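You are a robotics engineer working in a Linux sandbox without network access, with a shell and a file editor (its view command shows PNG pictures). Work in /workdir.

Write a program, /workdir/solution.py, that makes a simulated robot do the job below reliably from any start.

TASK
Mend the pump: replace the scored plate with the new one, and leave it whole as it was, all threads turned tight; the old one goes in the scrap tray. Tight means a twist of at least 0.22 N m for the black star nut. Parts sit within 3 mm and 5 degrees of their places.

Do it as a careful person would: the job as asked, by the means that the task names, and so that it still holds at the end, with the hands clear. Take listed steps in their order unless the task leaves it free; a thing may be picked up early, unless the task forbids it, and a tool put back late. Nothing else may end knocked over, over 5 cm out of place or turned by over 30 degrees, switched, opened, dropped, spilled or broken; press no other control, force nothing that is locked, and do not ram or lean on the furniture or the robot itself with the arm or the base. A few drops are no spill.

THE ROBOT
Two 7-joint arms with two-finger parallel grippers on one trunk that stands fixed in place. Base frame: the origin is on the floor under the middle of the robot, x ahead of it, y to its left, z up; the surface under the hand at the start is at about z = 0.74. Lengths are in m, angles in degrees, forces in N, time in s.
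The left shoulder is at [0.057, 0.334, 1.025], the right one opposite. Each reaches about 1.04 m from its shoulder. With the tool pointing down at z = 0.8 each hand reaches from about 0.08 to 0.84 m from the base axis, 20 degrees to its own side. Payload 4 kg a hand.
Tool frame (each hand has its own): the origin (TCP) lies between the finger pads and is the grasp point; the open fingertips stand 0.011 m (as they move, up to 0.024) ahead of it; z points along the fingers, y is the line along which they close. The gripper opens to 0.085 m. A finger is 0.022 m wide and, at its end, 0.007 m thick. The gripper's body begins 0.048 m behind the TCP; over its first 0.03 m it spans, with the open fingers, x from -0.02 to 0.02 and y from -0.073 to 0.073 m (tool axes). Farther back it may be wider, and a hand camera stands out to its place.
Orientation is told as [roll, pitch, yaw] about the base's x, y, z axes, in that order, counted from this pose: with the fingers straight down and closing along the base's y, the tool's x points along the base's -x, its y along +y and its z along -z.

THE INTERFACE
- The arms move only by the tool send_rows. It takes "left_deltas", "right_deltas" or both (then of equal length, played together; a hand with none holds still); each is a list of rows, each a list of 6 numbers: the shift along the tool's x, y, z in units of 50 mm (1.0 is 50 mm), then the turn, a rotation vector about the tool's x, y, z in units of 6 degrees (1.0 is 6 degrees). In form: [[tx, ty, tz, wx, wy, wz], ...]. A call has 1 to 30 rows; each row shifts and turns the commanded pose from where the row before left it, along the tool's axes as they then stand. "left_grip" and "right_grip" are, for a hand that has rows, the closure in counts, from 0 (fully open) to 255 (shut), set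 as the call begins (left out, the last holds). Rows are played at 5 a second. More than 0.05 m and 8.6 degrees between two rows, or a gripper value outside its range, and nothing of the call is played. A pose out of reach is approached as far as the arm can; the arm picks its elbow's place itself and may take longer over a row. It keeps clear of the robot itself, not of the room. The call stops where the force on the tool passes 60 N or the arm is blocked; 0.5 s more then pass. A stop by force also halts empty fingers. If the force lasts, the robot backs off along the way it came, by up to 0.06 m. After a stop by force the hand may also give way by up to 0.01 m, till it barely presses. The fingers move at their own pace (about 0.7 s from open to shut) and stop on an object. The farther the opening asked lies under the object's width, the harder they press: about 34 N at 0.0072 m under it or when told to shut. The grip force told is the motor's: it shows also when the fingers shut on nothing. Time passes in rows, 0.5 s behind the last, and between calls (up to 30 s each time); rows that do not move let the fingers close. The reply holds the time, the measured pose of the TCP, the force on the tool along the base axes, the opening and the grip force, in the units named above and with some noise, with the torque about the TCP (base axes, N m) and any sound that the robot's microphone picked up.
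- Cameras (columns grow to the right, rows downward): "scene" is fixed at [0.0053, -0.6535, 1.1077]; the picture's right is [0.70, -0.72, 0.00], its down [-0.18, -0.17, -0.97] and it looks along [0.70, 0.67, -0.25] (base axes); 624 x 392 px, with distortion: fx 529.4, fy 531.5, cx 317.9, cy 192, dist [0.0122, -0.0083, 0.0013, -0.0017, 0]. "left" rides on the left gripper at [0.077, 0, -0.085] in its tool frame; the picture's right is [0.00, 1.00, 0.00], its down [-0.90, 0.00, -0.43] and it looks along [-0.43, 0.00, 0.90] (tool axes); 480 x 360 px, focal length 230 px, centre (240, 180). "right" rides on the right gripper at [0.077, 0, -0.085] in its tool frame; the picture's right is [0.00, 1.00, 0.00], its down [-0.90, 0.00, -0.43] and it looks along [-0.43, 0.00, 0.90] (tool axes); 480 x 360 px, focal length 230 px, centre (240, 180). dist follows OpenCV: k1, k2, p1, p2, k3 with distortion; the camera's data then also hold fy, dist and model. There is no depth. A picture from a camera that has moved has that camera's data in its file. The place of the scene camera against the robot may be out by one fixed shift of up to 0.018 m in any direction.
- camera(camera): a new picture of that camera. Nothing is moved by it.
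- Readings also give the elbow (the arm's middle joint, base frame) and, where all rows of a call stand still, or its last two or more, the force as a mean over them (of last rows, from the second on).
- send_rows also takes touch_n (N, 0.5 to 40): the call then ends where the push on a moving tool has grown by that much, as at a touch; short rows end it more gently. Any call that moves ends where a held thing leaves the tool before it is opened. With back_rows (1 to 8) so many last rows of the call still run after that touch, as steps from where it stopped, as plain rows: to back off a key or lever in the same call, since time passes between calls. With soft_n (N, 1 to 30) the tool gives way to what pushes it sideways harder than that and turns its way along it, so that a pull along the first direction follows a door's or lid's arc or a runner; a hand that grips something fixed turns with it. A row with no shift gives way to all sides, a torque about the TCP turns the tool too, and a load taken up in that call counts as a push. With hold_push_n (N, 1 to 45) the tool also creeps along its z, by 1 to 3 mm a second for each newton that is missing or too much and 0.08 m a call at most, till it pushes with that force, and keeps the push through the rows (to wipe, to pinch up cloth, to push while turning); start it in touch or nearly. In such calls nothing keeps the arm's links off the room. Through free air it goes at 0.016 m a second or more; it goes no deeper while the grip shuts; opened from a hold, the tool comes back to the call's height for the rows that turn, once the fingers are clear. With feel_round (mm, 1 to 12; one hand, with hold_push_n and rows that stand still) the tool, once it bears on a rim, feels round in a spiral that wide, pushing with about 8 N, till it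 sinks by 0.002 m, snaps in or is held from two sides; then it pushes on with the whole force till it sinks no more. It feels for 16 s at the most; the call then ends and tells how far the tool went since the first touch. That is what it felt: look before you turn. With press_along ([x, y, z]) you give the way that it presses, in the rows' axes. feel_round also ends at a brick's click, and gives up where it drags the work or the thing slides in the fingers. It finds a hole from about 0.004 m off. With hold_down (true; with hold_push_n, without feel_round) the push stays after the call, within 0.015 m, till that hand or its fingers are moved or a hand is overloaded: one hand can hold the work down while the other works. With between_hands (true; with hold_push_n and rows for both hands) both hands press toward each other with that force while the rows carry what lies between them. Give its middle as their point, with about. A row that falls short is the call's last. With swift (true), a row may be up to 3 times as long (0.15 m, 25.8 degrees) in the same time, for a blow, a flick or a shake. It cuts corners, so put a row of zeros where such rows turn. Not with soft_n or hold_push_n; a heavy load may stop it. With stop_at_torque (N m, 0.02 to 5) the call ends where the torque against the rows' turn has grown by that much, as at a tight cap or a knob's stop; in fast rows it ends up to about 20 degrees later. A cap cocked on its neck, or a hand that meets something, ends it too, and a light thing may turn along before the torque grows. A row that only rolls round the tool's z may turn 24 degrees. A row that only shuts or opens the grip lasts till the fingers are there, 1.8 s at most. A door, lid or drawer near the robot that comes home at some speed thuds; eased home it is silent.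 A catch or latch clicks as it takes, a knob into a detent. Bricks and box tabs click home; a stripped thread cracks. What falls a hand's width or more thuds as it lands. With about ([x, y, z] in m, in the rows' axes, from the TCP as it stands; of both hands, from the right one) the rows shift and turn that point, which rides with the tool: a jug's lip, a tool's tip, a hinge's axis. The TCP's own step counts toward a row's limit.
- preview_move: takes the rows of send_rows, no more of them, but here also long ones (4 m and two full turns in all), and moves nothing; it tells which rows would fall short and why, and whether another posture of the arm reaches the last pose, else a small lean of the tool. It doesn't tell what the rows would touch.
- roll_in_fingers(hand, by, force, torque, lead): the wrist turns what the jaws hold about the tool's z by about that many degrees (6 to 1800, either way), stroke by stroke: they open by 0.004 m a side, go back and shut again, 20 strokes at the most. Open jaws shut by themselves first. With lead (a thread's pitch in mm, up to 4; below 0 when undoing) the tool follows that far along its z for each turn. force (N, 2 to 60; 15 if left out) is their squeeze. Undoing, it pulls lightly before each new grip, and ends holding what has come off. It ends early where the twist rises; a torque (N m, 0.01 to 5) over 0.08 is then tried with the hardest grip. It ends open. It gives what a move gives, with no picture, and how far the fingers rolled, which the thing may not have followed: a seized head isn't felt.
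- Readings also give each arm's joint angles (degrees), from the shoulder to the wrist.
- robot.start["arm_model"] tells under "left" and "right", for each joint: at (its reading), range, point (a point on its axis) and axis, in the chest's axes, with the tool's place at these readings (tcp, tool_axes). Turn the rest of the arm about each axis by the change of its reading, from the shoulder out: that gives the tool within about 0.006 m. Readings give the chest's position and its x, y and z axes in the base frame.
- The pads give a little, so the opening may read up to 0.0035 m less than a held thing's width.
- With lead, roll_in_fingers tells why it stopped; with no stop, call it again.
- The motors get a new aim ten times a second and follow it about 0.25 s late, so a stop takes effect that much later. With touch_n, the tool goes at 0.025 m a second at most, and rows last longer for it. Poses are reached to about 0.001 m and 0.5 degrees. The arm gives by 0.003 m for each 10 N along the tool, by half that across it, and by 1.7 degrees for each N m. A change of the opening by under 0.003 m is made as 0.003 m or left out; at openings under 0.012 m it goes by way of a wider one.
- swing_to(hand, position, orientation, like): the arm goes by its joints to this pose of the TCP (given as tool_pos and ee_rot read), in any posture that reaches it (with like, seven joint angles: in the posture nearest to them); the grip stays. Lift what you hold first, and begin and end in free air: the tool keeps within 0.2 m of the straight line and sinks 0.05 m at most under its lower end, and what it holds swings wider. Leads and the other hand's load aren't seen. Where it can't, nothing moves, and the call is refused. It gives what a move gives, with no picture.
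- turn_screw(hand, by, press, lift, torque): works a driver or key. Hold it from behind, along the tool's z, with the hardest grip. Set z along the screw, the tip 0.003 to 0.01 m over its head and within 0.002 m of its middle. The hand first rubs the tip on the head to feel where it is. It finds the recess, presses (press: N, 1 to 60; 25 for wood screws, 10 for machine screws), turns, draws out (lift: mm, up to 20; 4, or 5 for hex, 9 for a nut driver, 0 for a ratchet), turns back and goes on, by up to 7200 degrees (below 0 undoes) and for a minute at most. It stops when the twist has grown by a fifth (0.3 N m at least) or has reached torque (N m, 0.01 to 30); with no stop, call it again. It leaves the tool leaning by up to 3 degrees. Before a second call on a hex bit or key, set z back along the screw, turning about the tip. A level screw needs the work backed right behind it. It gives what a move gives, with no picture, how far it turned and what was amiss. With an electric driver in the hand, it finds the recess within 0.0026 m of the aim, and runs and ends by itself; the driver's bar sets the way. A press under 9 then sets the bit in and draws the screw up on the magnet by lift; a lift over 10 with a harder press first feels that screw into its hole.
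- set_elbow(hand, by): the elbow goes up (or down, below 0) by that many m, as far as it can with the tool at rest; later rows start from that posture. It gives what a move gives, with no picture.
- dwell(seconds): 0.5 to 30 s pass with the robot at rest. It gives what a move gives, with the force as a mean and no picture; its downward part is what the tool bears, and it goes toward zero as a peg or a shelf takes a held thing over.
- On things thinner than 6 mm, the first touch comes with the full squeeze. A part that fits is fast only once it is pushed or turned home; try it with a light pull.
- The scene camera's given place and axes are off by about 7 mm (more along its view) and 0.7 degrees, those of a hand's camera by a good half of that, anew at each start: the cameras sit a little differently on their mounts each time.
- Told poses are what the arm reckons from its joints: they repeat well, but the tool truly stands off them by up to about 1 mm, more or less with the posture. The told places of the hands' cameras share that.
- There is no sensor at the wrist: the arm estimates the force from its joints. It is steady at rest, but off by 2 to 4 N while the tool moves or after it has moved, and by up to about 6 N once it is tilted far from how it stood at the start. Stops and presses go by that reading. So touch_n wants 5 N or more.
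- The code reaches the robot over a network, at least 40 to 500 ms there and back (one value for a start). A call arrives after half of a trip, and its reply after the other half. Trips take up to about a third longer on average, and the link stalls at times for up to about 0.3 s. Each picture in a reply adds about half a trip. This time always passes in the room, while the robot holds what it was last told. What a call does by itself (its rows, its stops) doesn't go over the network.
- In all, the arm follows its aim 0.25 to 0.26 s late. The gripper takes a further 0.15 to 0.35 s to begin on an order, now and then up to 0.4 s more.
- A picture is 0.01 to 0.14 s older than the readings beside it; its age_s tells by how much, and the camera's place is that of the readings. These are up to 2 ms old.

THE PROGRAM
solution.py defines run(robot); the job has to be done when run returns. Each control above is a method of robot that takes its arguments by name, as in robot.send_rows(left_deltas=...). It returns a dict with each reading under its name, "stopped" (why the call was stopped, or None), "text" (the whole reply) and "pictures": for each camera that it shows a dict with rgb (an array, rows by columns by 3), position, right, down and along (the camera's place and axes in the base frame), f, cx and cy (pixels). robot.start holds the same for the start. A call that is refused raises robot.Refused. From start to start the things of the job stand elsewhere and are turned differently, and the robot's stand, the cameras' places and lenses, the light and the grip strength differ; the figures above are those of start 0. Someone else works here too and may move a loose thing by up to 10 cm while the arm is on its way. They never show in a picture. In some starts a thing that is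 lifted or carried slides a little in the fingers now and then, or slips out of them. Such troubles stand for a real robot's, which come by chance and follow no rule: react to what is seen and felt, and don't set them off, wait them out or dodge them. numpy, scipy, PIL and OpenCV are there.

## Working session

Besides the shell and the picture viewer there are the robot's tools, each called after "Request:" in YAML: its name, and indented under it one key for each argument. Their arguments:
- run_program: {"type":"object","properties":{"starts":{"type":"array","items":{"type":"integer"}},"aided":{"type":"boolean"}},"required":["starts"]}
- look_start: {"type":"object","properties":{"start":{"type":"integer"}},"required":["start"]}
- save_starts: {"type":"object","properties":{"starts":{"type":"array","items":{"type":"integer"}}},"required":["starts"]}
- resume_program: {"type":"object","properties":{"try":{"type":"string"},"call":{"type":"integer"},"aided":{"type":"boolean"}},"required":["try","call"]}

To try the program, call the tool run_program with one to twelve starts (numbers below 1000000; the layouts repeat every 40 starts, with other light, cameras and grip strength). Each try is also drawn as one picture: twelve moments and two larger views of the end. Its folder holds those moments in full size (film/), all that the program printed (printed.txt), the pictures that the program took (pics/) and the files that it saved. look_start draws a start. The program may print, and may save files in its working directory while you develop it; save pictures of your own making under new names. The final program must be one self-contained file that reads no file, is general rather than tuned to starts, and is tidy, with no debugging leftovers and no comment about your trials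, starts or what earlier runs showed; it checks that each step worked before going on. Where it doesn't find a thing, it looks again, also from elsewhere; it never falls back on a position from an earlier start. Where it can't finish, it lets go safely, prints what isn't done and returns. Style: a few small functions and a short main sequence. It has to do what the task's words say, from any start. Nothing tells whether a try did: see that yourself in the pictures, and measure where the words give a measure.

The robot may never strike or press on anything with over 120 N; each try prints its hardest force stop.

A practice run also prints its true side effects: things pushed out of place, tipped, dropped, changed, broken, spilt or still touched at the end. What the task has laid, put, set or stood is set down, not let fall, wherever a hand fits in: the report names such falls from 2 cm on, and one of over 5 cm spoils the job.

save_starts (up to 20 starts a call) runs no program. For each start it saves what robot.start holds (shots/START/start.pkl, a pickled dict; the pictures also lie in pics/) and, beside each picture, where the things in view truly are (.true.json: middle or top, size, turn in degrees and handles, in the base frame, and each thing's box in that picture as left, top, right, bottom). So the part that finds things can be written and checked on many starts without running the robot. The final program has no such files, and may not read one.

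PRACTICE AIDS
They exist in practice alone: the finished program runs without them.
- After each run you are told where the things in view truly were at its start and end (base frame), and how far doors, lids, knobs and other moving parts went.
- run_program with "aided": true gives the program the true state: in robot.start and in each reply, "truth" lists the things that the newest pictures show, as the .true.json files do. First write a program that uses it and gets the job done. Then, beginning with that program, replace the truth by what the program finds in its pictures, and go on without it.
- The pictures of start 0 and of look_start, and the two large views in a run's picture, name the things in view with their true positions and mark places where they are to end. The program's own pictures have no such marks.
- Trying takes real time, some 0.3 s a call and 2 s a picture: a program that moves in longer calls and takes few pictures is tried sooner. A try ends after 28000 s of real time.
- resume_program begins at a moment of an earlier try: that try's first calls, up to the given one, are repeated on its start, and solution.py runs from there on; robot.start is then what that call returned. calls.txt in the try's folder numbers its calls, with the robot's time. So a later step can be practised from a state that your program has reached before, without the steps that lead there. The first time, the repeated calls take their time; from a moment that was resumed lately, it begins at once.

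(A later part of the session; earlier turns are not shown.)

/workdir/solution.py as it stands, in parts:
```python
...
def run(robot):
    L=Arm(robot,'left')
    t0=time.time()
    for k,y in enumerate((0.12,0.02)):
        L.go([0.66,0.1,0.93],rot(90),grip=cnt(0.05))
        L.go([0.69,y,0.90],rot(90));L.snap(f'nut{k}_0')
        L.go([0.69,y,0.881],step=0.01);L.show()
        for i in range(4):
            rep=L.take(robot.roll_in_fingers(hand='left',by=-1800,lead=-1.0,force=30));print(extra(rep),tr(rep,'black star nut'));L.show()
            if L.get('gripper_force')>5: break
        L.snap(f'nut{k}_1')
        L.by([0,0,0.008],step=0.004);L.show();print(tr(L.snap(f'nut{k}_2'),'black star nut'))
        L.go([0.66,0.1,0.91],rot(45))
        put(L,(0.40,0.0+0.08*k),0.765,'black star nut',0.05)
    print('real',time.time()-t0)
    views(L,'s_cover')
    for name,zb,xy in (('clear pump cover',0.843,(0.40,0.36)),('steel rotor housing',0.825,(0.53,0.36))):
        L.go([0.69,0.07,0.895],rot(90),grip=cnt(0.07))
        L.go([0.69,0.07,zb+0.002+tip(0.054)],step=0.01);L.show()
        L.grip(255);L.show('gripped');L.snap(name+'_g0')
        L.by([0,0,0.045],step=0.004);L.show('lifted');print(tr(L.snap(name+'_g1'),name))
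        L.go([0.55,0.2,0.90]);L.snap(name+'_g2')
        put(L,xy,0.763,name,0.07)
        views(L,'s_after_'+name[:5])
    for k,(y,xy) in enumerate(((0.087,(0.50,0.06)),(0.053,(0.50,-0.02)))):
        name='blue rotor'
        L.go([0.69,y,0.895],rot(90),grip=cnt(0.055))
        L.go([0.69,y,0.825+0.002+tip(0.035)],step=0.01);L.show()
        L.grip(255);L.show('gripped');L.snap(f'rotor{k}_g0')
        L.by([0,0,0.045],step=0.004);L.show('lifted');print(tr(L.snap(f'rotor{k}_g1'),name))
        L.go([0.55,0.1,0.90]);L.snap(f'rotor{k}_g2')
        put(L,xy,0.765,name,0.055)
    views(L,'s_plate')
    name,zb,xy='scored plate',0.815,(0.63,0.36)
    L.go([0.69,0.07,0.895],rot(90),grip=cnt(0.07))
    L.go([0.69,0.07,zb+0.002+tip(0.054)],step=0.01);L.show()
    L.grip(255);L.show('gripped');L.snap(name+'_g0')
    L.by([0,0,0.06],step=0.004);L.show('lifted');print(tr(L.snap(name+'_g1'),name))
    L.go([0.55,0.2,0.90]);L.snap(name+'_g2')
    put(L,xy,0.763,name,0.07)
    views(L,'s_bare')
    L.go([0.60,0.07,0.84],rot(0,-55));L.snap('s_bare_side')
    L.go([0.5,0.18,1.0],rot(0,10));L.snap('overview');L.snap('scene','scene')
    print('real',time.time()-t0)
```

```bash
cd /workdir; d=$(ls -d runs/* | tail -1); echo $d; cat $d/printed.txt
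```

```text
runs/005_start0
 t 5.8 p [0.6901 0.1201 0.8809] r [-0.1 -0.1 90.1] F [-0.3  1.3  0.8] T [-0.18  0.16 -0.03] gap 0.0504 0.1 stop None 
{'stopped': None, 'clock': 78.5, 'fingers rolled': -771.0, 'strokes': 6} [([0.69, 0.12, 0.865], -39.0, 0), ([0.69, 0.02, 0.863], -90.0, 0)]
 t 78.5 p [0.6899 0.1198 0.8849] r [  0.7  -0.3 -39.5] F [1.4 1.6 0.6] T [-0.26  0.29  0.22] gap 0.0482 0.1 stop None 
{'stopped': None, 'clock': 151.7, 'fingers rolled': -730.0, 'strokes': 5} [([0.69, 0.12, 0.867], -30.0, 0), ([0.69, 0.02, 0.863], -90.0, 0)]
 t 151.7 p [0.6899 0.1199 0.8887] r [ -0.1   0.4 -29.7] F [ 0.8 -0.2  1.3] T [0.05 0.16 0.14] gap 0.0482 0.1 stop None 
{'stopped': 'it has come off its thread and is still held', 'clock': 222.3, 'fingers rolled': -720.0, 'strokes': 5} [([0.69, 0.12, 0.874], -30.0, 1), ([0.69, 0.02, 0.863], -90.0, 0)]
 t 222.3 p [0.69   0.1199 0.8961] r [ -0.1  -0.1 -29.8] F [ 1.6 -0.2  0.1] T [-0.04  0.33  0.15] gap 0.032 34.1 stop it has come off its thread and is still held 
 t 224.1 p [0.6899 0.1198 0.905 ] r [ -0.1  -0.1 -29.8] F [ 0.5  0.5 -0.4] T [-0.12 -0.11  0.22] gap 0.032 33.7 stop None 
[([0.689, 0.12, 0.883], -30.0, 1), ([0.69, 0.02, 0.863], -90.0, 0)]
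above t 228.4 p [0.6712 0.1084 0.9043] r [ 0.  -0.2  3.8] F [-0.1 -0.5 -0.3] T [0.07 0.04 0.27] gap 0.032 33.2 stop None 
down t 252.6 p [0.4078 0.0082 0.7711] r [-0.1 -0.2  3.8] F [ 0.2 -0.9  2.5] T [-0.02  0.15  0.23] gap 0.032 33.7 stop stopped in row 16 (left hand): the force on the tool changed by as much as was asked; the commanded pose now lies on the row's line, as far along as the tool got 
[([0.408, 0.009, 0.748], 4.0, 0), ([0.69, 0.02, 0.863], -90.0, 0)]
 t 262.6 p [0.4205 0.0136 0.8035] r [-2.7 -2.  16.2] F [ 1.4 -0.4 -0.7] T [-0.01  0.18  0.28] gap 0.0504 0.1 stop None 
{'stopped': 'the jaws are shut, and hold nothing', 'clock': 265.8, 'fingers rolled': 0.0, 'strokes': 0} [([0.408, 0.009, 0.748], 4.0, 0), ([0.69, 0.02, 0.863], -90.0, 0)]
 t 265.8 p [0.4206 0.0136 0.8031] r [-2.8 -2.  16.2] F [ 0.1 -0.9  0. ] T [0.09 0.04 0.3 ] gap 0.0 24.4 stop the jaws are shut, and hold nothing 
 t 267.5 p [0.4205 0.0139 0.8111] r [-2.7 -2.1 16.2] F [ 0.3 -0.3 -0.8] T [0.05 0.01 0.2 ] gap 0.0 24.5 stop None 
[([0.408, 0.009, 0.748], 4.0, 0), ([0.69, 0.02, 0.863], -90.0, 0)]
above t 269.9 p [0.4231 0.0153 0.8121] r [-2.7 -2.  16.2] F [ 1.   1.  -0.3] T [-0.13  0.09  0.03] gap 0.0 24.2 stop None 
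down t 276.5 p [0.4019 0.0743 0.7648] r [-2.8 -2.  16.2] F [ 0.4  0.4 -0.2] T [-0.18  0.27  0.25] gap 0.0 24.6 stop stopped in row 29 (left hand): the force on the tool changed by as much as was asked; the commanded pose now lies on the row's line, as far along as the tool got 
[([0.408, 0.009, 0.748], 4.0, 0), ([0.69, 0.02, 0.863], -90.0, 0)]
real 265.3178286552429
 t 292.8 p [0.6694 0.0711 0.8914] r [ -2.6 -21.9  13.2] F [ 0.5 -0.2 -0.4] T [0.12 0.14 0.31] gap 0.0706 0.0 stop None 
gripped t 294.6 p [0.6693 0.0711 0.8914] r [ -2.6 -21.9  13.2] F [ 0.6 -0.2 -0.4] T [0.12 0.14 0.32] gap 0.0 26.9 stop None 
lifted t 296.5 p [0.669  0.0708 0.9027] r [ -2.6 -22.   12.6] F [ 0.3  0.3 -0.4] T [-0.28  0.    0.19] gap 0.0 27.0 stop None 
[([0.69, 0.07, 0.849], -90.0, 0)]
above t 302.0 p [0.4297 0.3265 0.8072] r [-3.3 -3.9 73.9] F [ 1.  -0.4  0.5] T [-0.06  0.06  0.36] gap 0.0 27.0 stop None 
down t 307.2 p [0.4034 0.3557 0.7652] r [-3.3 -3.7 73.8] F [-0.5 -0.9  0.4] T [0.14 0.08 0.33] gap 0.0 27.9 stop stopped in row 22 (left hand): the force on the tool changed by as much as was asked; the commanded pose now lies on the row's line, as far along as the tool got 
[([0.69, 0.07, 0.849], -90.0, 0)]
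 t 325.3 p [0.6726 0.0665 0.8801] r [ -2.8 -22.3  12.3] F [0.4 2.5 3.6] T [-0.32 -0.07  0.08] gap 0.0716 0.6 stop None 
gripped t 327.4 p [0.6736 0.0691 0.8818] r [ -2.4 -22.3  12.5] F [-1.5  3.4  7.3] T [0.12 0.14 0.12] gap 0.0 27.7 stop None 
lifted t 329.5 p [0.6722 0.0643 0.8912] r [ -2.4 -22.2  11.8] F [1.8 1.4 0. ] T [-0.01  0.49 -0.09] gap 0.0 26.8 stop None 
[([0.69, 0.07, 0.834], -90.0, 0)]
above t 334.5 p [0.5392 0.2827 0.8405] r [ -5.3 -10.6  52.6] F [0.1 0.4 0.2] T [0.   0.02 0.12] gap 0.0 27.0 stop None 
down t 343.2 p [0.5313 0.349  0.7663] r [ -5.  -10.4  52.4] F [0.5 1.  1.4] T [-0.21  0.13  0.42] gap 0.0 27.4 stop stopped in row 6 (left hand): the force on the tool changed by as much as was asked; the commanded pose now lies on the row's line, as far along as the tool got 
[([0.69, 0.07, 0.834], -90.0, 0)]
 t 362.9 p [0.6934 0.0863 0.8609] r [ -3.4 -22.7  13.5] F [ 5.8 -1.1 14.5] T [-0.34  0.29  0.16] gap 0.0637 4.7 stop None 
gripped t 368.7 p [0.6934 0.0864 0.8609] r [ -3.4 -22.7  13.4] F [ 5.7 -0.6 14.6] T [-0.36  0.31  0.14] gap 0.0637 4.4 stop None 
lifted t 371.4 p [0.69   0.0861 0.8817] r [ -3.2 -22.7  13.1] F [-0.1  0.6  6.7] T [-0.44  0.34  0.1 ] gap 0.0 27.3 stop stopped in row 7 (left hand): the held thing left the tool; the commanded pose is now the measured one 
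[([0.69, 0.087, 0.834], -90.0, 0), ([0.69, 0.053, 0.834], -45.0, 0)]
above t 375.1 p [0.5429 0.0947 0.8801] r [ -4.4 -19.3  24.4] F [0.5 1.3 0.3] T [-0.26  0.25  0.27] gap 0.0 27.6 stop None 
down t 385.7 p [0.4967 0.0604 0.7753] r [ -4.5 -19.   21.7] F [ 0.5  1.8 -0.2] T [-0.26  0.22  0.11] gap 0.0 27.7 stop None 
[([0.69, 0.087, 0.834], -90.0, 0), ([0.69, 0.053, 0.834], -45.0, 0)]
 t 394.5 p [0.5054 0.0594 0.7826] r [ -4.4 -19.   21.3] F [ 0.9  1.1 -0.4] T [-0.26  0.07  0.14] gap 0.0551 0.1 stop None 
gripped t 396.0 p [0.5053 0.0594 0.7825] r [ -4.4 -19.1  21.3] F [ 0.9  1.1 -0.4] T [-0.24  0.06  0.15] gap 0.0 25.8 stop None 
lifted t 399.1 p [0.5046 0.0573 0.8148] r [ -4.4 -19.1  20.8] F [-0.1  1.   0.4] T [0.02 0.   0.18] gap 0.0 25.7 stop None 
[([0.69, 0.087, 0.834], -90.0, 0), ([0.69, 0.053, 0.834], -45.0, 0)]
above t 404.0 p [0.5474 0.0934 0.895 ] r [ -4.6 -18.2  23.9] F [0.3 0.1 0.4] T [-0.04  0.14  0.36] gap 0.0 25.4 stop None 
down t 418.4 p [0.488  0.0153 0.7996] r [ -3.  -17.6  14.1] F [-0.5  0.2  0.4] T [-0.01  0.04  0.09] gap 0.0 25.2 stop None 
[([0.69, 0.087, 0.834], -90.0, 0), ([0.69, 0.053, 0.834], -45.0, 0)]
 t 436.0 p [0.6746 0.0667 0.8782] r [ -3.6 -22.2  12.9] F [-3.8 -2.3 11.1] T [-0.5  -0.09  0.01] gap 0.0731 5.2 stop None 
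gripped t 437.7 p [0.675  0.0724 0.8816] r [ -2.7 -22.4  13.2] F [-5.4  4.3 17. ] T [-0.09  0.38  0.07] gap 0.0 27.2 stop None 
lifted t 439.7 p [0.6755 0.0702 0.8826] r [ -2.5 -22.2  12.6] F [0.8 0.8 0.8] T [-0.24  0.12  0.03] gap 0.0 27.4 stop None 
[([0.69, 0.07, 0.82], -90.0, 0)]
above t 444.4 p [0.5833 0.2677 0.8509] r [ -5.2 -12.4  46. ] F [ 1.2  0.6 -0.2] T [-0.1   0.06  0.45] gap 0.0 27.0 stop None 
down t 454.9 p [0.6249 0.3521 0.7663] r [ -5.2 -12.3  45.9] F [0.6 0.9 1.1] T [-0.06  0.05  0.2 ] gap 0.0 26.9 stop stopped in row 15 (left hand): the force on the tool changed by as much as was asked; the commanded pose now lies on the row's line, as far along as the tool got 
[([0.69, 0.07, 0.82], -90.0, 0)]
real 504.8819742202759
```

```bash
cd /workdir; cat > lib0.py <<'E'
import numpy as np, cv2, pickle, json, time
from scipy.spatial.transform import Rotation as Rot
np.set_printoptions(suppress=True,precision=4,linewidth=200)
DOWN=np.diag([-1.,1.,-1.])
def rot(yaw=0,pitch=0,roll=0): return Rot.from_euler('xyz',[roll,pitch,yaw],degrees=True).as_matrix()@DOWN
def tip(gap):
    s=0.635-(0.0853-gap)/0.1144
    return 0.011+0.0572*(np.sqrt(1-s*s)-0.773)
def cnt(gap): return int(np.clip(255*(0.0853-gap)/0.0853,0,255))
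class Arm:
    def __init__(s,robot,side):
        s.r=robot;s.side=side;s.sg=1 if side=='left' else -1;s.last=robot.start;s.sync()
    def sync(s):
        s.cp=s.p;r=s.get('ee_rot');mid=s.sg*(150-s.get('joint angles')[6])
        s.ca=np.array([mid+(r[2]-mid+180)%360-180,r[1],r[0]])
    def take(s,rep):
        s.last=rep;s.sync();return rep
    def get(s,k): return np.array(s.last[f'{s.side}_{k}'])
    @property
    def p(s): return s.get('tool_pos')
    @property
    def R(s):
        r=s.get('ee_rot');return rot(r[2],r[1],r[0])
    def rows(s,p,a,step=0.04,turn=8):
        p0,a0=s.cp,s.ca
        n=int(max(1,np.ceil(np.linalg.norm(p-p0)/step),np.ceil(np.linalg.norm(a-a0)/turn)))
        out=[]
        for i in range(n):
            Ri=rot(*(a0+(a-a0)*i/n));Rj=rot(*(a0+(a-a0)*(i+1)/n))
            out.append([*(Ri.T@(p-p0)/n/0.05),*(Rot.from_matrix(Ri.T@Rj).as_rotvec(degrees=True)/6)])
        return [[float(x) for x in r] for r in out]
    def send(s,rows,grip=None,**kw):
        kw[f'{s.side}_deltas']=rows
        if grip is not None: kw[f'{s.side}_grip']=int(grip)
        s.last=s.r.send_rows(**kw)
        return s.last
    def go(s,p,yaw=None,pitch=0,step=0.04,turn=8,grip=None,**kw):
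        a=s.ca if yaw is None else np.array([yaw,pitch,0.])
        p=np.array(p,float)
        rows=s.rows(p,a,step,turn)
        for i in range(0,len(rows),30):
            rep=s.send(rows[i:i+30],grip,**kw)
            if rep['stopped']: break
        s.cp,s.ca=p,a
        if rep['stopped'] or np.linalg.norm(s.p-p)>0.004:
            s.sync()
            if not kw: print('SHORT',p,a,s.p,s.ca,rep['stopped'],extra(rep))
        return rep
    def by(s,d,**kw): return s.go(s.cp+np.array(d),**kw)
    def grip(s,g): return s.send([[0]*6],g)
    def show(s,tag=''):
        print(tag,'t',s.last['clock'],'p',s.p,'r',s.get('ee_rot'),'F',s.get('wrist_force'),'T',s.get('wrist_torque'),'gap',s.get('finger_gap'),s.get('gripper_force'),'q7',s.get('joint angles')[6],(s.last['stopped'] or '')[:90],s.last.get('sound',''))
    def snap(s,name,cam=None):
        rep=s.r.camera(camera=cam or s.side)
        pic=rep['pictures'][cam or s.side]
        pickle.dump(dict(pic=pic,truth=rep.get('truth'),p=s.p,R=s.R,gap=s.get('finger_gap')),open(f'{name}.pkl','wb'))
        cv2.imwrite(f'{name}.png',cv2.cvtColor(np.asarray(pic['rgb']),cv2.COLOR_RGB2BGR))
        return rep
def find(rep,name): return [t for t in rep['truth'] if t['name']==name] 
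def tr(rep,name): return [(t['centre'],t['yaw'],t['tilt']) for t in find(rep,name)]
def extra(rep): return {k:v for k,v in rep.items() if not k.startswith(('left','right','chest','text','truth','pictures'))}
E
cat lib0.py > solution.py; cat >> solution.py <<'E'
def run(robot):
    L=Arm(robot,'left')
    t0=time.time();print('wall',t0)
    c=max([t['centre'] for t in find(robot.start,'black star nut')],key=lambda c:c[1])
    L.go([c[0]-0.03,c[1],0.92],30,grip=cnt(0.044))
    L.go([c[0],c[1],0.90],30);L.snap('a')
    z=0.881
    L.go([c[0],c[1],z],step=0.01);L.show()
    for i in range(3):
        L.grip(255);L.show('shut')
        L.go(L.cp,270,turn=24);L.show('turned')
        L.grip(cnt(0.044));L.show('open')
        L.go(L.cp,30,turn=24);L.show('back')
        L.by([0,0,0.00067])
    print(tr(L.snap('b'),'black star nut'))
    print('real',time.time()-t0,'wall',time.time())
E
```

```text
(no output)
```

Request:
run_program:
  starts: [0,1,2,5]
  aided: true

```text
start 0: the program ran to its end; ended at 44 s after 20 calls; force stops 0; side effects: none; picture: runs/006_start0/film.png
truly, at the start (base frame, m): new plate middle [0.512, 0.179, 0.745], turned 77.0 degrees; blue rotor middle [0.69, 0.087, 0.834], turned -90.0 degrees; blue rotor middle [0.69, 0.053, 0.834], turned -45.0 degrees; steel rotor housing middle [0.69, 0.07, 0.834], turned -90.0 degrees; clear pump cover middle [0.69, 0.07, 0.849], turned -90.0 degrees; black star nut middle [0.69, 0.12, 0.863], turned -90.0 degrees; black star nut middle [0.69, 0.02, 0.863], turned -90.0 degrees; scored plate middle [0.69, 0.07, 0.82], turned -90.0 degrees; pump scrap top [0.692, -0.203, 0.744], turned -73.0 degrees; scrap tray middle [0.692, -0.203, 0.755], turned -73.0 degrees
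truly, at the end (base frame, m): new plate middle [0.512, 0.179, 0.745], turned 77.0 degrees; blue rotor middle [0.69, 0.087, 0.834], turned -90.0 degrees; blue rotor middle [0.69, 0.053, 0.834], turned -45.0 degrees; steel rotor housing middle [0.69, 0.07, 0.834], turned -90.0 degrees; clear pump cover middle [0.69, 0.07, 0.849], turned -90.0 degrees; black star nut middle [0.69, 0.12, 0.865], turned -89.0 degrees; black star nut middle [0.69, 0.02, 0.863], turned -90.0 degrees; scored plate middle [0.69, 0.07, 0.82], turned -90.0 degrees; pump scrap top [0.692, -0.203, 0.744], turned -73.0 degrees; batter pump leaflet middle [0.889, 0.168, 0.873], turned -101.0 degrees; scrap tray middle [0.692, -0.203, 0.755], turned -73.0 degrees
wall 1798435223.711873
 t 5.0 p [0.6901 0.1201 0.8808] r [ 0.   0.  29.9] F [-0.1 -0.5  0.3] T [ 0.07 -0.17  0.18] gap 0.0439 0.1 q7 114.1  
shut t 6.9 p [0.6901 0.12   0.8816] r [-0.1 -0.1 29.8] F [ 0.3 -0.8  1.4] T [0.32 0.16 0.32] gap 0.0335 33.6 q7 114.1  
turned t 11.5 p [0.6899 0.1198 0.8828] r [  0.2   0.1 -89.7] F [0.9 0.2 2.7] T [-0.18  0.15 -0.02] gap 0.0335 33.6 q7 -90.0  
open t 12.8 p [0.6898 0.1197 0.8814] r [  0.2   0.1 -90.2] F [ 1.1 -0.4 -1. ] T [-0.22  0.04  0.27] gap 0.0443 0.1 q7 -89.5  
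back t 17.2 p [0.6905 0.1194 0.8817] r [-0.1 -0.2 30. ] F [1.1 1.1 1.7] T [-0.28  0.18  0.17] gap 0.0443 0.0 q7 114.3  
shut t 19.7 p [0.6903 0.1199 0.8818] r [ 0.  -0.1 30. ] F [ 0.2  1.5 -0.3] T [-0.08  0.21  0.22] gap 0.0335 33.6 q7 114.3  
turned t 24.3 p [0.69   0.1196 0.8834] r [  0.   -0.1 -89.8] F [1.6 0.5 2. ] T [-0.03  0.16  0.18] gap 0.0335 33.9 q7 -90.8  
open t 25.7 p [0.6898 0.1195 0.882 ] r [  0.   -0.1 -89.8] F [ 1.2 -0.3  0.7] T [-0.09  0.36  0.04] gap 0.0443 0.0 q7 -90.8  
back t 30.2 p [0.6899 0.1195 0.8816] r [-0.1 -0.1 29.5] F [0.4 0.  0.2] T [-0.3   0.1   0.35] gap 0.0443 0.0 q7 114.2  
shut t 32.6 p [0.6898 0.1198 0.8829] r [ 0.  -0.1 29.8] F [ 0.9 -0.6  0.4] T [0.12 0.19 0.24] gap 0.032 34.2 q7 114.0  
turned t 37.0 p [0.6903 0.12   0.8843] r [  0.1   0.1 -89.6] F [0.3 0.6 2.8] T [-0.06  0.12  0.26] gap 0.032 33.6 q7 -90.1  
open t 38.4 p [0.6899 0.12   0.8829] r [  0.1   0.1 -90.1] F [-0.1  0.9  0.3] T [-0.19 -0.02  0.12] gap 0.0443 0.1 q7 -89.6  
back t 42.8 p [0.6901 0.12   0.883 ] r [-0.1 -0.1 29.8] F [0.1 0.5 0. ] T [-0.03  0.16 -0.01] gap 0.0443 0.0 q7 114.7  
[([0.69, 0.12, 0.865], -89.0, 0), ([0.69, 0.02, 0.863], -90.0, 0)]
real 39.72332429885864 wall 1798435263.4352005

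start 1: the program ran to its end; ended at 45 s after 20 calls; force stops 0; side effects: none; picture: runs/006_start1/film.png
truly, at the start (base frame, m): new plate middle [0.451, 0.15, 0.745], turned -176.0 degrees; blue rotor middle [0.64, 0.037, 0.834], turned -90.0 degrees; blue rotor middle [0.64, 0.003, 0.834], turned -45.0 degrees; steel rotor housing middle [0.64, 0.02, 0.834], turned -90.0 degrees; clear pump cover middle [0.64, 0.02, 0.849], turned -90.0 degrees; black star nut middle [0.64, 0.07, 0.863], turned -90.0 degrees; black star nut middle [0.64, -0.03, 0.863], turned -90.0 degrees; scored plate middle [0.64, 0.02, 0.82], turned -90.0 degrees; pump scrap top [0.699, -0.233, 0.744], turned -50.0 degrees; scrap tray middle [0.699, -0.233, 0.755], turned -50.0 degrees
truly, at the end (base frame, m): new plate middle [0.451, 0.15, 0.745], turned -176.0 degrees; blue rotor middle [0.64, 0.037, 0.834], turned -90.0 degrees; blue rotor middle [0.64, 0.003, 0.834], turned -45.0 degrees; steel rotor housing middle [0.64, 0.02, 0.834], turned -90.0 degrees; clear pump cover middle [0.64, 0.02, 0.849], turned -90.0 degrees; black star nut middle [0.64, 0.07, 0.865], turned -90.0 degrees; black star nut middle [0.64, -0.03, 0.863], turned -90.0 degrees; scored plate middle [0.64, 0.02, 0.82], turned -90.0 degrees; pump scrap top [0.699, -0.233, 0.744], turned -50.0 degrees; batter pump leaflet middle [0.818, 0.102, 0.873], turned -90.0 degrees; scrap tray middle [0.699, -0.233, 0.755], turned -50.0 degrees
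wall 1798435223.7139459
 t 5.7 p [0.6406 0.0699 0.8817] r [ 0.   0.  29.9] F [-0.4  0.6  0.6] T [-0.07  0.1   0.2 ] gap 0.0444 0.0 q7 119.8  
shut t 7.9 p [0.6404 0.0703 0.8825] r [ 0.   0.  29.9] F [-2.   2.6  2.6] T [-0.01  0.16  0.24] gap 0.0336 31.6 q7 119.8  
turned t 12.4 p [0.64   0.0695 0.883 ] r [ -0.1   0.  -89.7] F [1.8 2.7 1.7] T [-0.38  0.51  0.08] gap 0.0336 30.5 q7 -90.0  
open t 13.7 p [0.64   0.0695 0.8817] r [ -0.1   0.  -89.7] F [1.5 0.6 1.4] T [-0.25  0.33  0.11] gap 0.0444 0.1 q7 -90.0  
back t 17.9 p [0.6406 0.0695 0.8817] r [-0.1 -0.2 29.9] F [1.  0.  1.7] T [-0.04  0.05  0.08] gap 0.0444 0.0 q7 101.7  
shut t 21.5 p [0.6405 0.0698 0.8819] r [-0.1 -0.2 30. ] F [ 1.8 -1.3  1.3] T [0.02 0.1  0.11] gap 0.0336 30.8 q7 101.5  
turned t 25.7 p [0.64   0.0696 0.8825] r [  0.1  -0.1 -89.8] F [0.4 3.2 2.7] T [-0.22  0.37 -0.02] gap 0.0336 29.9 q7 -90.1  
open t 27.0 p [0.6399 0.0698 0.8817] r [  0.1  -0.1 -89.9] F [0.8 1.4 1.4] T [-0.12  0.21  0.01] gap 0.0444 0.1 q7 -90.1  
back t 31.2 p [0.6404 0.07   0.8821] r [-0.1 -0.1 30.1] F [ 1.  -0.8  0.2] T [ 0.12  0.07 -0.15] gap 0.0444 0.1 q7 102.0  
shut t 33.6 p [0.6403 0.0699 0.8826] r [-0.1 -0.1 30.1] F [0.9 0.1 1.5] T [ 0.04  0.13 -0.17] gap 0.032 30.8 q7 102.0  
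turned t 38.0 p [0.6401 0.0693 0.8836] r [ -0.1   0.1 -89.9] F [-1.6  1.5  1.9] T [ 0.02  0.05 -0.18] gap 0.032 31.2 q7 -91.0  
open t 39.2 p [0.6402 0.0692 0.8821] r [ -0.1   0.1 -90. ] F [-0.1  1.6  0.4] T [-0.09 -0.05 -0.11] gap 0.0444 0.1 q7 -90.9  
back t 43.5 p [0.6401 0.0699 0.883 ] r [-0.1 -0.1 29.8] F [0.5 0.9 0.8] T [-0.15  0.09  0.01] gap 0.0444 0.1 q7 103.6  
[([0.64, 0.07, 0.865], -90.0, 0), ([0.64, -0.03, 0.863], -90.0, 0)]
real 38.74438142776489 wall 1798435262.4583287

start 2: the program ran to its end; ended at 46 s after 20 calls; force stops 0; side effects: none; picture: runs/006_start2/film.png
truly, at the start (base frame, m): new plate middle [0.62, 0.239, 0.745], turned 157.0 degrees; blue rotor middle [0.64, 0.037, 0.834], turned -90.0 degrees; blue rotor middle [0.64, 0.003, 0.834], turned -45.0 degrees; steel rotor housing middle [0.64, 0.02, 0.834], turned -90.0 degrees; clear pump cover middle [0.64, 0.02, 0.849], turned -90.0 degrees; black star nut middle [0.64, 0.07, 0.863], turned -90.0 degrees; black star nut middle [0.64, -0.03, 0.863], turned -90.0 degrees; scored plate middle [0.64, 0.02, 0.82], turned -90.0 degrees; pump scrap top [0.588, -0.231, 0.744], turned -124.0 degrees; scrap tray middle [0.588, -0.231, 0.755], turned -124.0 degrees
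truly, at the end (base frame, m): new plate middle [0.62, 0.239, 0.745], turned 157.0 degrees; blue rotor middle [0.64, 0.037, 0.834], turned -90.0 degrees; blue rotor middle [0.64, 0.003, 0.834], turned -45.0 degrees; steel rotor housing middle [0.64, 0.02, 0.834], turned -90.0 degrees; clear pump cover middle [0.64, 0.02, 0.849], turned -90.0 degrees; black star nut middle [0.64, 0.07, 0.865], turned -89.0 degrees; black star nut middle [0.64, -0.03, 0.863], turned -90.0 degrees; scored plate middle [0.64, 0.02, 0.82], turned -90.0 degrees; pump scrap top [0.588, -0.231, 0.744], turned -124.0 degrees; batter pump leaflet middle [0.889, 0.073, 0.873], turned -93.0 degrees; scrap tray middle [0.588, -0.231, 0.755], turned -124.0 degrees
wall 1798435223.7111526
 t 5.6 p [0.6408 0.0704 0.8824] r [ 0.  0. 30.] F [-0.3  0.9  2.3] T [-0.15 -0.05  0.04] gap 0.0444 0.1 q7 115.2  
shut t 7.6 p [0.6407 0.0701 0.8829] r [-0.2 -0.1 29.9] F [ 2.5 -0.7  2.2] T [-0.39 -0.32 -0.05] gap 0.0337 35.7 q7 115.2  
turned t 12.1 p [0.6401 0.0692 0.8837] r [  0.   -0.2 -89.7] F [-1.  -0.2  3.3] T [-0.48  0.01 -0.02] gap 0.0337 35.5 q7 -90.4  
open t 14.4 p [0.6405 0.0705 0.8815] r [  0.   -0.1 -89.8] F [0.2 0.8 0.9] T [-0.26 -0.08 -0.03] gap 0.0444 0.0 q7 -90.1  
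back t 18.7 p [0.6409 0.071  0.8813] r [ 0.  0. 30.] F [-0.7  1.   0.4] T [-0.11 -0.1   0.  ] gap 0.0444 0.1 q7 103.1  
shut t 21.6 p [0.6404 0.0699 0.8824] r [ 0.  0. 30.] F [-0.6  0.7 -0.3] T [-0.08 -0.11  0.01] gap 0.0337 35.6 q7 103.1  
turned t 26.1 p [0.64   0.0695 0.883 ] r [  0.   -0.1 -89.9] F [-1.8 -0.4  3.2] T [-0.35 -0.08 -0.03] gap 0.0337 35.3 q7 -91.3  
open t 27.5 p [0.6407 0.0705 0.882 ] r [  0.    0.  -89.9] F [-1.4  1.6  0.9] T [-0.23 -0.22 -0.01] gap 0.0444 0.0 q7 -91.2  
back t 31.9 p [0.6403 0.0704 0.8823] r [-0.1 -0.1 29.7] F [ 0.   1.4 -0.4] T [-0.16 -0.02 -0.03] gap 0.0444 0.0 q7 102.6  
shut t 34.4 p [0.64   0.0697 0.8826] r [-0.2 -0.2 29.8] F [ 0.5  0.7 -0.3] T [-0.19 -0.07 -0.03] gap 0.0318 35.4 q7 102.4  
turned t 38.7 p [0.64   0.0695 0.8833] r [  0.    0.  -89.7] F [-2.3 -1.6 -0.5] T [-0.21 -0.15 -0.1 ] gap 0.0318 36.4 q7 -91.0  
open t 40.2 p [0.6404 0.0704 0.8834] r [  0.    0.  -90.1] F [-0.7  1.3 -0.1] T [-0.31 -0.06 -0.1 ] gap 0.044 0.0 q7 -90.5  
back t 44.5 p [0.6406 0.0706 0.883 ] r [-0.1  0.  29.8] F [-0.8  1.1  0.7] T [-0.27 -0.11 -0.08] gap 0.044 0.0 q7 104.0  
[([0.64, 0.07, 0.865], -89.0, 0), ([0.64, -0.03, 0.863], -90.0, 0)]
real 40.445518493652344 wall 1798435264.1566727

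start 5: the program ran to its end; ended at 49 s after 20 calls; force stops 0; side effects: none; picture: runs/006_start5/film.png
truly, at the start (base frame, m): new plate middle [0.553, 0.224, 0.745], turned -54.0 degrees; blue rotor middle [0.69, 0.087, 0.834], turned -90.0 degrees; blue rotor middle [0.69, 0.053, 0.834], turned -45.0 degrees; steel rotor housing middle [0.69, 0.07, 0.834], turned -90.0 degrees; clear pump cover middle [0.69, 0.07, 0.849], turned -90.0 degrees; black star nut middle [0.69, 0.12, 0.863], turned -90.0 degrees; black star nut middle [0.69, 0.02, 0.863], turned -90.0 degrees; scored plate middle [0.69, 0.07, 0.82], turned -90.0 degrees; pump scrap top [0.688, -0.222, 0.744], turned -101.0 degrees; scrap tray middle [0.688, -0.222, 0.755], turned -101.0 degrees
truly, at the end (base frame, m): new plate middle [0.553, 0.224, 0.745], turned -54.0 degrees; blue rotor middle [0.69, 0.087, 0.834], turned -90.0 degrees; blue rotor middle [0.69, 0.053, 0.834], turned -45.0 degrees; steel rotor housing middle [0.69, 0.07, 0.834], turned -90.0 degrees; clear pump cover middle [0.69, 0.07, 0.849], turned -90.0 degrees; black star nut middle [0.69, 0.12, 0.865], turned -89.0 degrees; black star nut middle [0.69, 0.02, 0.863], turned -90.0 degrees; scored plate middle [0.69, 0.07, 0.82], turned -90.0 degrees; pump scrap top [0.688, -0.222, 0.744], turned -101.0 degrees; batter pump leaflet middle [0.958, 0.024, 0.873], turned -89.0 degrees; scrap tray middle [0.688, -0.222, 0.755], turned -101.0 degrees
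wall 1798435223.7234588
 t 6.6 p [0.6905 0.1204 0.8807] r [-0.1  0.  29.9] F [-0.5  0.   1.2] T [-0.01 -0.03 -0.01] gap 0.0439 0.1 q7 121.6  
shut t 8.7 p [0.6903 0.1204 0.881 ] r [-0.2 -0.1 29.9] F [ 0.2 -1.2  0.8] T [ 0.08 -0.17 -0.14] gap 0.0335 43.3 q7 121.6  
turned t 13.5 p [0.6896 0.1196 0.8817] r [ -0.2  -0.1 -89.9] F [-3.  -0.4 -0.9] T [0.02 0.05 0.12] gap 0.0335 42.4 q7 -89.6  
open t 15.7 p [0.6895 0.121  0.8799] r [ -0.2  -0.1 -90. ] F [-0.2  0.   1.1] T [0.11 0.16 0.07] gap 0.0445 0.1 q7 -89.3  
back t 20.3 p [0.6901 0.1209 0.881 ] r [ 0.  -0.2 30.1] F [0.1 1.4 0.5] T [-0.11 -0.02  0.01] gap 0.0445 0.0 q7 115.1  
shut t 23.1 p [0.6895 0.1201 0.881 ] r [-0.1 -0.2 30.1] F [0.2 1.5 0.3] T [-0.2  -0.09 -0.07] gap 0.0335 43.7 q7 115.0  
turned t 27.7 p [0.6897 0.1202 0.8817] r [  0.    0.  -89.9] F [-0.8  0.8  0.5] T [-0.01  0.04 -0.09] gap 0.0335 44.0 q7 -90.9  
open t 29.1 p [0.6897 0.1201 0.8819] r [  0.    0.  -90.1] F [0.1 1.  0.7] T [-0.1   0.14 -0.09] gap 0.0439 0.1 q7 -90.8  
back t 33.8 p [0.6901 0.1203 0.8815] r [ 0.  -0.2 30.1] F [-1.3  0.8 -0.7] T [ 0.09 -0.18  0.01] gap 0.0439 0.1 q7 113.5  
shut t 36.8 p [0.6899 0.1203 0.8825] r [ 0.  -0.2 29.8] F [-0.7  1.1  0.1] T [-0.14 -0.18 -0.02] gap 0.032 43.2 q7 113.8  
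turned t 41.4 p [0.6899 0.1197 0.8832] r [ -0.1  -0.1 -89.8] F [-0.1 -0.1  1.9] T [-0.08  0.16  0.02] gap 0.032 42.7 q7 -90.6  
open t 42.8 p [0.6894 0.1202 0.8821] r [ -0.1  -0.1 -89.8] F [0.  0.  0.7] T [ 0.19 -0.04 -0.03] gap 0.0445 0.1 q7 -90.5  
back t 47.5 p [0.6902 0.121  0.8822] r [ 0.  -0.2 30.1] F [ 0.4  1.  -0.7] T [-0.03  0.21  0.  ] gap 0.0439 0.1 q7 115.1  
[([0.69, 0.12, 0.865], -89.0, 0), ([0.69, 0.02, 0.863], -90.0, 0)]
real 41.84469819068909 wall 1798435265.5681593
```

```bash
cd /workdir; for d in $(ls -d runs/* | tail -4); do echo $d; grep wall $d/printed.txt; done; cat $d/printed.txt
```

```text
runs/006_start0
wall 1798435223.711873
real 39.72332429885864 wall 1798435263.4352005
runs/006_start1
wall 1798435223.7139459
real 38.74438142776489 wall 1798435262.4583287
runs/006_start2
wall 1798435223.7111526
real 40.445518493652344 wall 1798435264.1566727
runs/006_start5
wall 1798435223.7234588
real 41.84469819068909 wall 1798435265.5681593
wall 1798435223.7234588
 t 6.6 p [0.6905 0.1204 0.8807] r [-0.1  0.  29.9] F [-0.5  0.   1.2] T [-0.01 -0.03 -0.01] gap 0.0439 0.1 q7 121.6  
shut t 8.7 p [0.6903 0.1204 0.881 ] r [-0.2 -0.1 29.9] F [ 0.2 -1.2  0.8] T [ 0.08 -0.17 -0.14] gap 0.0335 43.3 q7 121.6  
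turned t 13.5 p [0.6896 0.1196 0.8817] r [ -0.2  -0.1 -89.9] F [-3.  -0.4 -0.9] T [0.02 0.05 0.12] gap 0.0335 42.4 q7 -89.6  
open t 15.7 p [0.6895 0.121  0.8799] r [ -0.2  -0.1 -90. ] F [-0.2  0.   1.1] T [0.11 0.16 0.07] gap 0.0445 0.1 q7 -89.3  
back t 20.3 p [0.6901 0.1209 0.881 ] r [ 0.  -0.2 30.1] F [0.1 1.4 0.5] T [-0.11 -0.02  0.01] gap 0.0445 0.0 q7 115.1  
shut t 23.1 p [0.6895 0.1201 0.881 ] r [-0.1 -0.2 30.1] F [0.2 1.5 0.3] T [-0.2  -0.09 -0.07] gap 0.0335 43.7 q7 115.0  
turned t 27.7 p [0.6897 0.1202 0.8817] r [  0.    0.  -89.9] F [-0.8  0.8  0.5] T [-0.01  0.04 -0.09] gap 0.0335 44.0 q7 -90.9  
open t 29.1 p [0.6897 0.1201 0.8819] r [  0.    0.  -90.1] F [0.1 1.  0.7] T [-0.1   0.14 -0.09] gap 0.0439 0.1 q7 -90.8  
back t 33.8 p [0.6901 0.1203 0.8815] r [ 0.  -0.2 30.1] F [-1.3  0.8 -0.7] T [ 0.09 -0.18  0.01] gap 0.0439 0.1 q7 113.5  
shut t 36.8 p [0.6899 0.1203 0.8825] r [ 0.  -0.2 29.8] F [-0.7  1.1  0.1] T [-0.14 -0.18 -0.02] gap 0.032 43.2 q7 113.8  
turned t 41.4 p [0.6899 0.1197 0.8832] r [ -0.1  -0.1 -89.8] F [-0.1 -0.1  1.9] T [-0.08  0.16  0.02] gap 0.032 42.7 q7 -90.6  
open t 42.8 p [0.6894 0.1202 0.8821] r [ -0.1  -0.1 -89.8] F [0.  0.  0.7] T [ 0.19 -0.04 -0.03] gap 0.0445 0.1 q7 -90.5  
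back t 47.5 p [0.6902 0.121  0.8822] r [ 0.  -0.2 30.1] F [ 0.4  1.  -0.7] T [-0.03  0.21  0.  ] gap 0.0439 0.1 q7 115.1  
[([0.69, 0.12, 0.865], -89.0, 0), ([0.69, 0.02, 0.863], -90.0, 0)]
real 41.84469819068909 wall 1798435265.5681593
```

```bash
cd /workdir; cat lib0.py > solution.py; cat >> solution.py <<'E'
def put(L,xy,z,name,opening,yaw=90,tag=None):
    tag=tag or name[:5]
    L.go([*xy,0.86],yaw)
    L.go([*xy,z+0.015],yaw)
    L.go([*xy,z-0.005],touch_n=6,step=0.003);L.show('down')
    L.grip(cnt(opening));L.by([0,0,0.03]);print(tr(L.snap(tag+'_t1'),name));
    L.go([xy[0],xy[1]+0.035,0.785],90,25,grip=0);L.snap(tag+'_t2')
    L.go([xy[0],xy[1]+0.04,0.90],90)
def views(L,n):
    L.go([0.66,0.10,0.90],90,grip=0)
    L.go([0.69,0.07,0.895],90);L.snap(n+'_1')
    L.go([0.66,0.07,0.90],20,-25);L.snap(n+'_3')
    L.go([0.69,0.14,0.885],90);L.snap(n+'_2')
    L.go([0.69,0.07,0.895],90)
def rot(yaw=0,lean=0,roll=0): return Rot.from_euler('xyz',[roll,lean,yaw],degrees=True).as_matrix()@DOWN
def run(robot):
    L=Arm(robot,'left')
    t0=time.time()
    for k,y in enumerate((0.12,0.02)):
        L.go([0.66,0.1,0.93],30,grip=cnt(0.044))
        L.go([0.69,y,0.90],30);L.snap(f'nut{k}_0')
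        L.go([0.69,y,0.881],step=0.01);L.show()
        for i in range(8):
            L.grip(255)
            L.go(L.cp,270,turn=24)
            L.grip(cnt(0.044))
            L.go(L.cp,30,turn=24)
            L.by([0,0,0.00067])
        L.show('strokes')
        for i in range(4):
            rep=L.take(robot.roll_in_fingers(hand='left',by=-1800,lead=-1.0,force=30));print(extra(rep),tr(rep,'black star nut'));L.show()
            if L.get('gripper_force')>5: break
        L.snap(f'nut{k}_1')
        L.by([0,0,0.008],step=0.004);L.show();print(tr(L.snap(f'nut{k}_2'),'black star nut'))
        L.go([0.66,0.1,0.91],90)
        put(L,(0.40,0.0+0.08*k),0.765,'black star nut',0.05,tag=f'nut{k}')
    print('real',time.time()-t0)
    views(L,'s_cover')
    for name,zb,xy in (('clear pump cover',0.843,(0.40,0.36)),('steel rotor housing',0.825,(0.53,0.36))):
        L.go([0.69,0.07,0.895],90,grip=cnt(0.07))
        L.go([0.69,0.07,zb+0.002+tip(0.054)],step=0.01);L.show()
        L.grip(255);L.show('gripped');L.snap(name[:5]+'_g0')
        L.by([0,0,0.045],step=0.004);L.show('lifted');print(tr(L.snap(name[:5]+'_g1'),name))
        L.go([0.55,0.2,0.90]);L.snap(name[:5]+'_g2')
        put(L,xy,0.763,name,0.07)
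        views(L,'s_after_'+name[:5])
    for k,(y,xy) in enumerate(((0.087,(0.50,0.06)),(0.053,(0.50,-0.02)))):
        name='blue rotor'
        L.go([0.69,y,0.895],90,grip=cnt(0.055))
        L.go([0.69,y,0.825+0.002+tip(0.035)],step=0.01);L.show()
        L.grip(255);L.show('gripped');L.snap(f'rotor{k}_g0')
        L.by([0,0,0.045],step=0.004);L.show('lifted');print(tr(L.snap(f'rotor{k}_g1'),name))
        L.go([0.55,0.1,0.90]);L.snap(f'rotor{k}_g2')
        put(L,xy,0.765,name,0.055,tag=f'rotor{k}')
    views(L,'s_plate')
    name,zb,xy='scored plate',0.815,(0.63,0.36)
    L.go([0.69,0.07,0.895],90,grip=cnt(0.07))
    L.go([0.69,0.07,zb+0.002+tip(0.054)],step=0.01);L.show()
    L.grip(255);L.show('gripped');L.snap(name[:5]+'_g0')
    L.by([0,0,0.06],step=0.004);L.show('lifted');print(tr(L.snap(name[:5]+'_g1'),name))
    L.go([0.55,0.2,0.90]);L.snap(name[:5]+'_g2')
    put(L,xy,0.763,name,0.07)
    views(L,'s_bare')
    L.go([0.60,0.07,0.88],20,-30)
    L.go([0.62,0.07,0.85],10,-55);L.snap('s_bare_side')
    L.go([0.5,0.18,1.0],10,10);L.snap('overview');L.snap('scene','scene')
    print('real',time.time()-t0)
E
```

```text
(no output)
```

Request:
run_program:
  starts: [0]
  aided: true

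```text
start 0: the program ran to its end; ended at 487 s after 247 calls; force stops 0; side effects: none; picture: runs/007_start0/film.png
truly, at the start (base frame, m): new plate middle [0.512, 0.179, 0.745], turned 77.0 degrees; blue rotor middle [0.69, 0.087, 0.834], turned -90.0 degrees; blue rotor middle [0.69, 0.053, 0.834], turned -45.0 degrees; steel rotor housing middle [0.69, 0.07, 0.834], turned -90.0 degrees; clear pump cover middle [0.69, 0.07, 0.849], turned -90.0 degrees; black star nut middle [0.69, 0.12, 0.863], turned -90.0 degrees; black star nut middle [0.69, 0.02, 0.863], turned -90.0 degrees; scored plate middle [0.69, 0.07, 0.82], turned -90.0 degrees; pump scrap top [0.692, -0.203, 0.744], turned -73.0 degrees; scrap tray middle [0.692, -0.203, 0.755], turned -73.0 degrees
truly, at the end (base frame, m): new plate middle [0.512, 0.179, 0.745], turned 77.0 degrees; blue rotor middle [0.499, 0.06, 0.749], turned -100.0 degrees; blue rotor middle [0.499, -0.02, 0.749], turned -45.0 degrees; steel rotor housing middle [0.53, 0.36, 0.749], turned -90.0 degrees; clear pump cover middle [0.4, 0.36, 0.746], turned -90.0 degrees; black star nut middle [0.401, -0.001, 0.748], turned 92.0 degrees; black star nut middle [0.4, 0.079, 0.748], turned 91.0 degrees; scored plate middle [0.631, 0.36, 0.745], turned -90.0 degrees; pump scrap top [0.692, -0.203, 0.744], turned -73.0 degrees; scrap tray middle [0.692, -0.203, 0.755], turned -73.0 degrees; batter pump leaflet middle [0.889, 0.168, 0.873], turned -101.0 degrees
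t 351.5 p [0.6908 0.0703 0.8919] r [ 0.  -0.3 90. ] F [-0.2  0.6 -5.9] T [-0.23  0.18  0.04] gap 0.054 34.0 q7 56.7  
[([0.691, 0.07, 0.879], -90.0, 0)]
down t 361.3 p [0.5304 0.3605 0.7615] r [ 0.1 -0.1 90. ] F [ 0.8 -0.3 -2. ] T [-0.02  0.01  0.4 ] gap 0.054 33.7 q7 57.1 stopped in row 7 (left hand): the force on the tool changed by as much as was asked; the c 
[([0.53, 0.36, 0.749], -90.0, 0)]
 t 384.3 p [0.689  0.0875 0.8493] r [ 0.  -0.1 90.2] F [0.8 0.5 1.9] T [-0.09  0.24  0.26] gap 0.0551 0.1 q7 55.5  
gripped t 386.1 p [0.6898 0.0876 0.8507] r [-0.2 -0.1 90.3] F [1.4 0.2 0.8] T [ 0.05 -0.16  0.11] gap 0.0396 33.2 q7 55.4  
lifted t 389.8 p [0.6893 0.0871 0.8966] r [-0.1 -0.1 90.2] F [ 1.3 -0.3  0.8] T [0.06 0.15 0.27] gap 0.0396 33.6 q7 57.2  
[([0.689, 0.087, 0.879], -90.0, 0), ([0.69, 0.053, 0.834], -45.0, 0)]
down t 396.9 p [0.4997 0.0603 0.7654] r [-0.1 -0.1 90.2] F [1.6 0.3 1.7] T [0.13 0.35 0.3 ] gap 0.0389 32.0 q7 27.7 stopped in row 7 (left hand): the force on the tool changed by as much as was asked; the c 
[([0.499, 0.06, 0.749], -100.0, 0), ([0.69, 0.053, 0.834], -45.0, 0)]
 t 407.5 p [0.6896 0.0527 0.8492] r [ 0.2  0.  90. ] F [ 0.1 -0.1  2.3] T [-0.09  0.04  0.21] gap 0.0551 0.1 q7 54.9  
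gripped t 409.5 p [0.6896 0.0524 0.8497] r [ 0.2  0.  90. ] F [0.  0.1 2.5] T [-0.12  0.03  0.21] gap 0.0313 33.8 q7 54.9  
lifted t 413.1 p [0.6898 0.0525 0.8955] r [ 0.2  0.  90. ] F [ 0.3 -0.1  0.4] T [0.   0.09 0.04] gap 0.0313 34.0 q7 56.9  
[([0.499, 0.06, 0.749], -100.0, 0), ([0.69, 0.054, 0.88], -45.0, 0)]
down t 422.9 p [ 0.4996 -0.02    0.7647] r [ 0.2  0.  90. ] F [ 0.7 -0.6  0.9] T [-0.01  0.24  0.36] gap 0.0313 33.2 q7 24.1 stopped in row 7 (left hand): the force on the tool changed by as much as was asked; the c 
[([0.499, 0.06, 0.749], -100.0, 0), ([0.499, -0.02, 0.749], -45.0, 0)]
 t 443.6 p [0.6894 0.0697 0.8369] r [ 0.   0.  89.9] F [0.3 1.3 1.9] T [-0.11  0.03  0.41] gap 0.0698 0.1 q7 54.3  
gripped t 445.5 p [0.6893 0.0695 0.8372] r [-0.1  0.  89.9] F [0.6 0.2 1.1] T [ 0.03 -0.03  0.44] gap 0.054 33.9 q7 54.2  
lifted t 449.7 p [0.6895 0.0699 0.8971] r [-0.1  0.  89.9] F [-0.8  1.  -2.4] T [-0.2  -0.18  0.28] gap 0.054 33.5 q7 56.6  
[([0.69, 0.071, 0.88], -90.0, 0)]
down t 458.1 p [0.6311 0.3593 0.7666] r [-0.2 -0.1 89.9] F [1.2 0.5 1.2] T [-0.18  0.28  0.39] gap 0.054 33.9 q7 65.5 stopped in row 7 (left hand): the force on the tool changed by as much as was asked; the c 
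[([0.631, 0.36, 0.745], -90.0, 0)]
real 349.8002588748932
```

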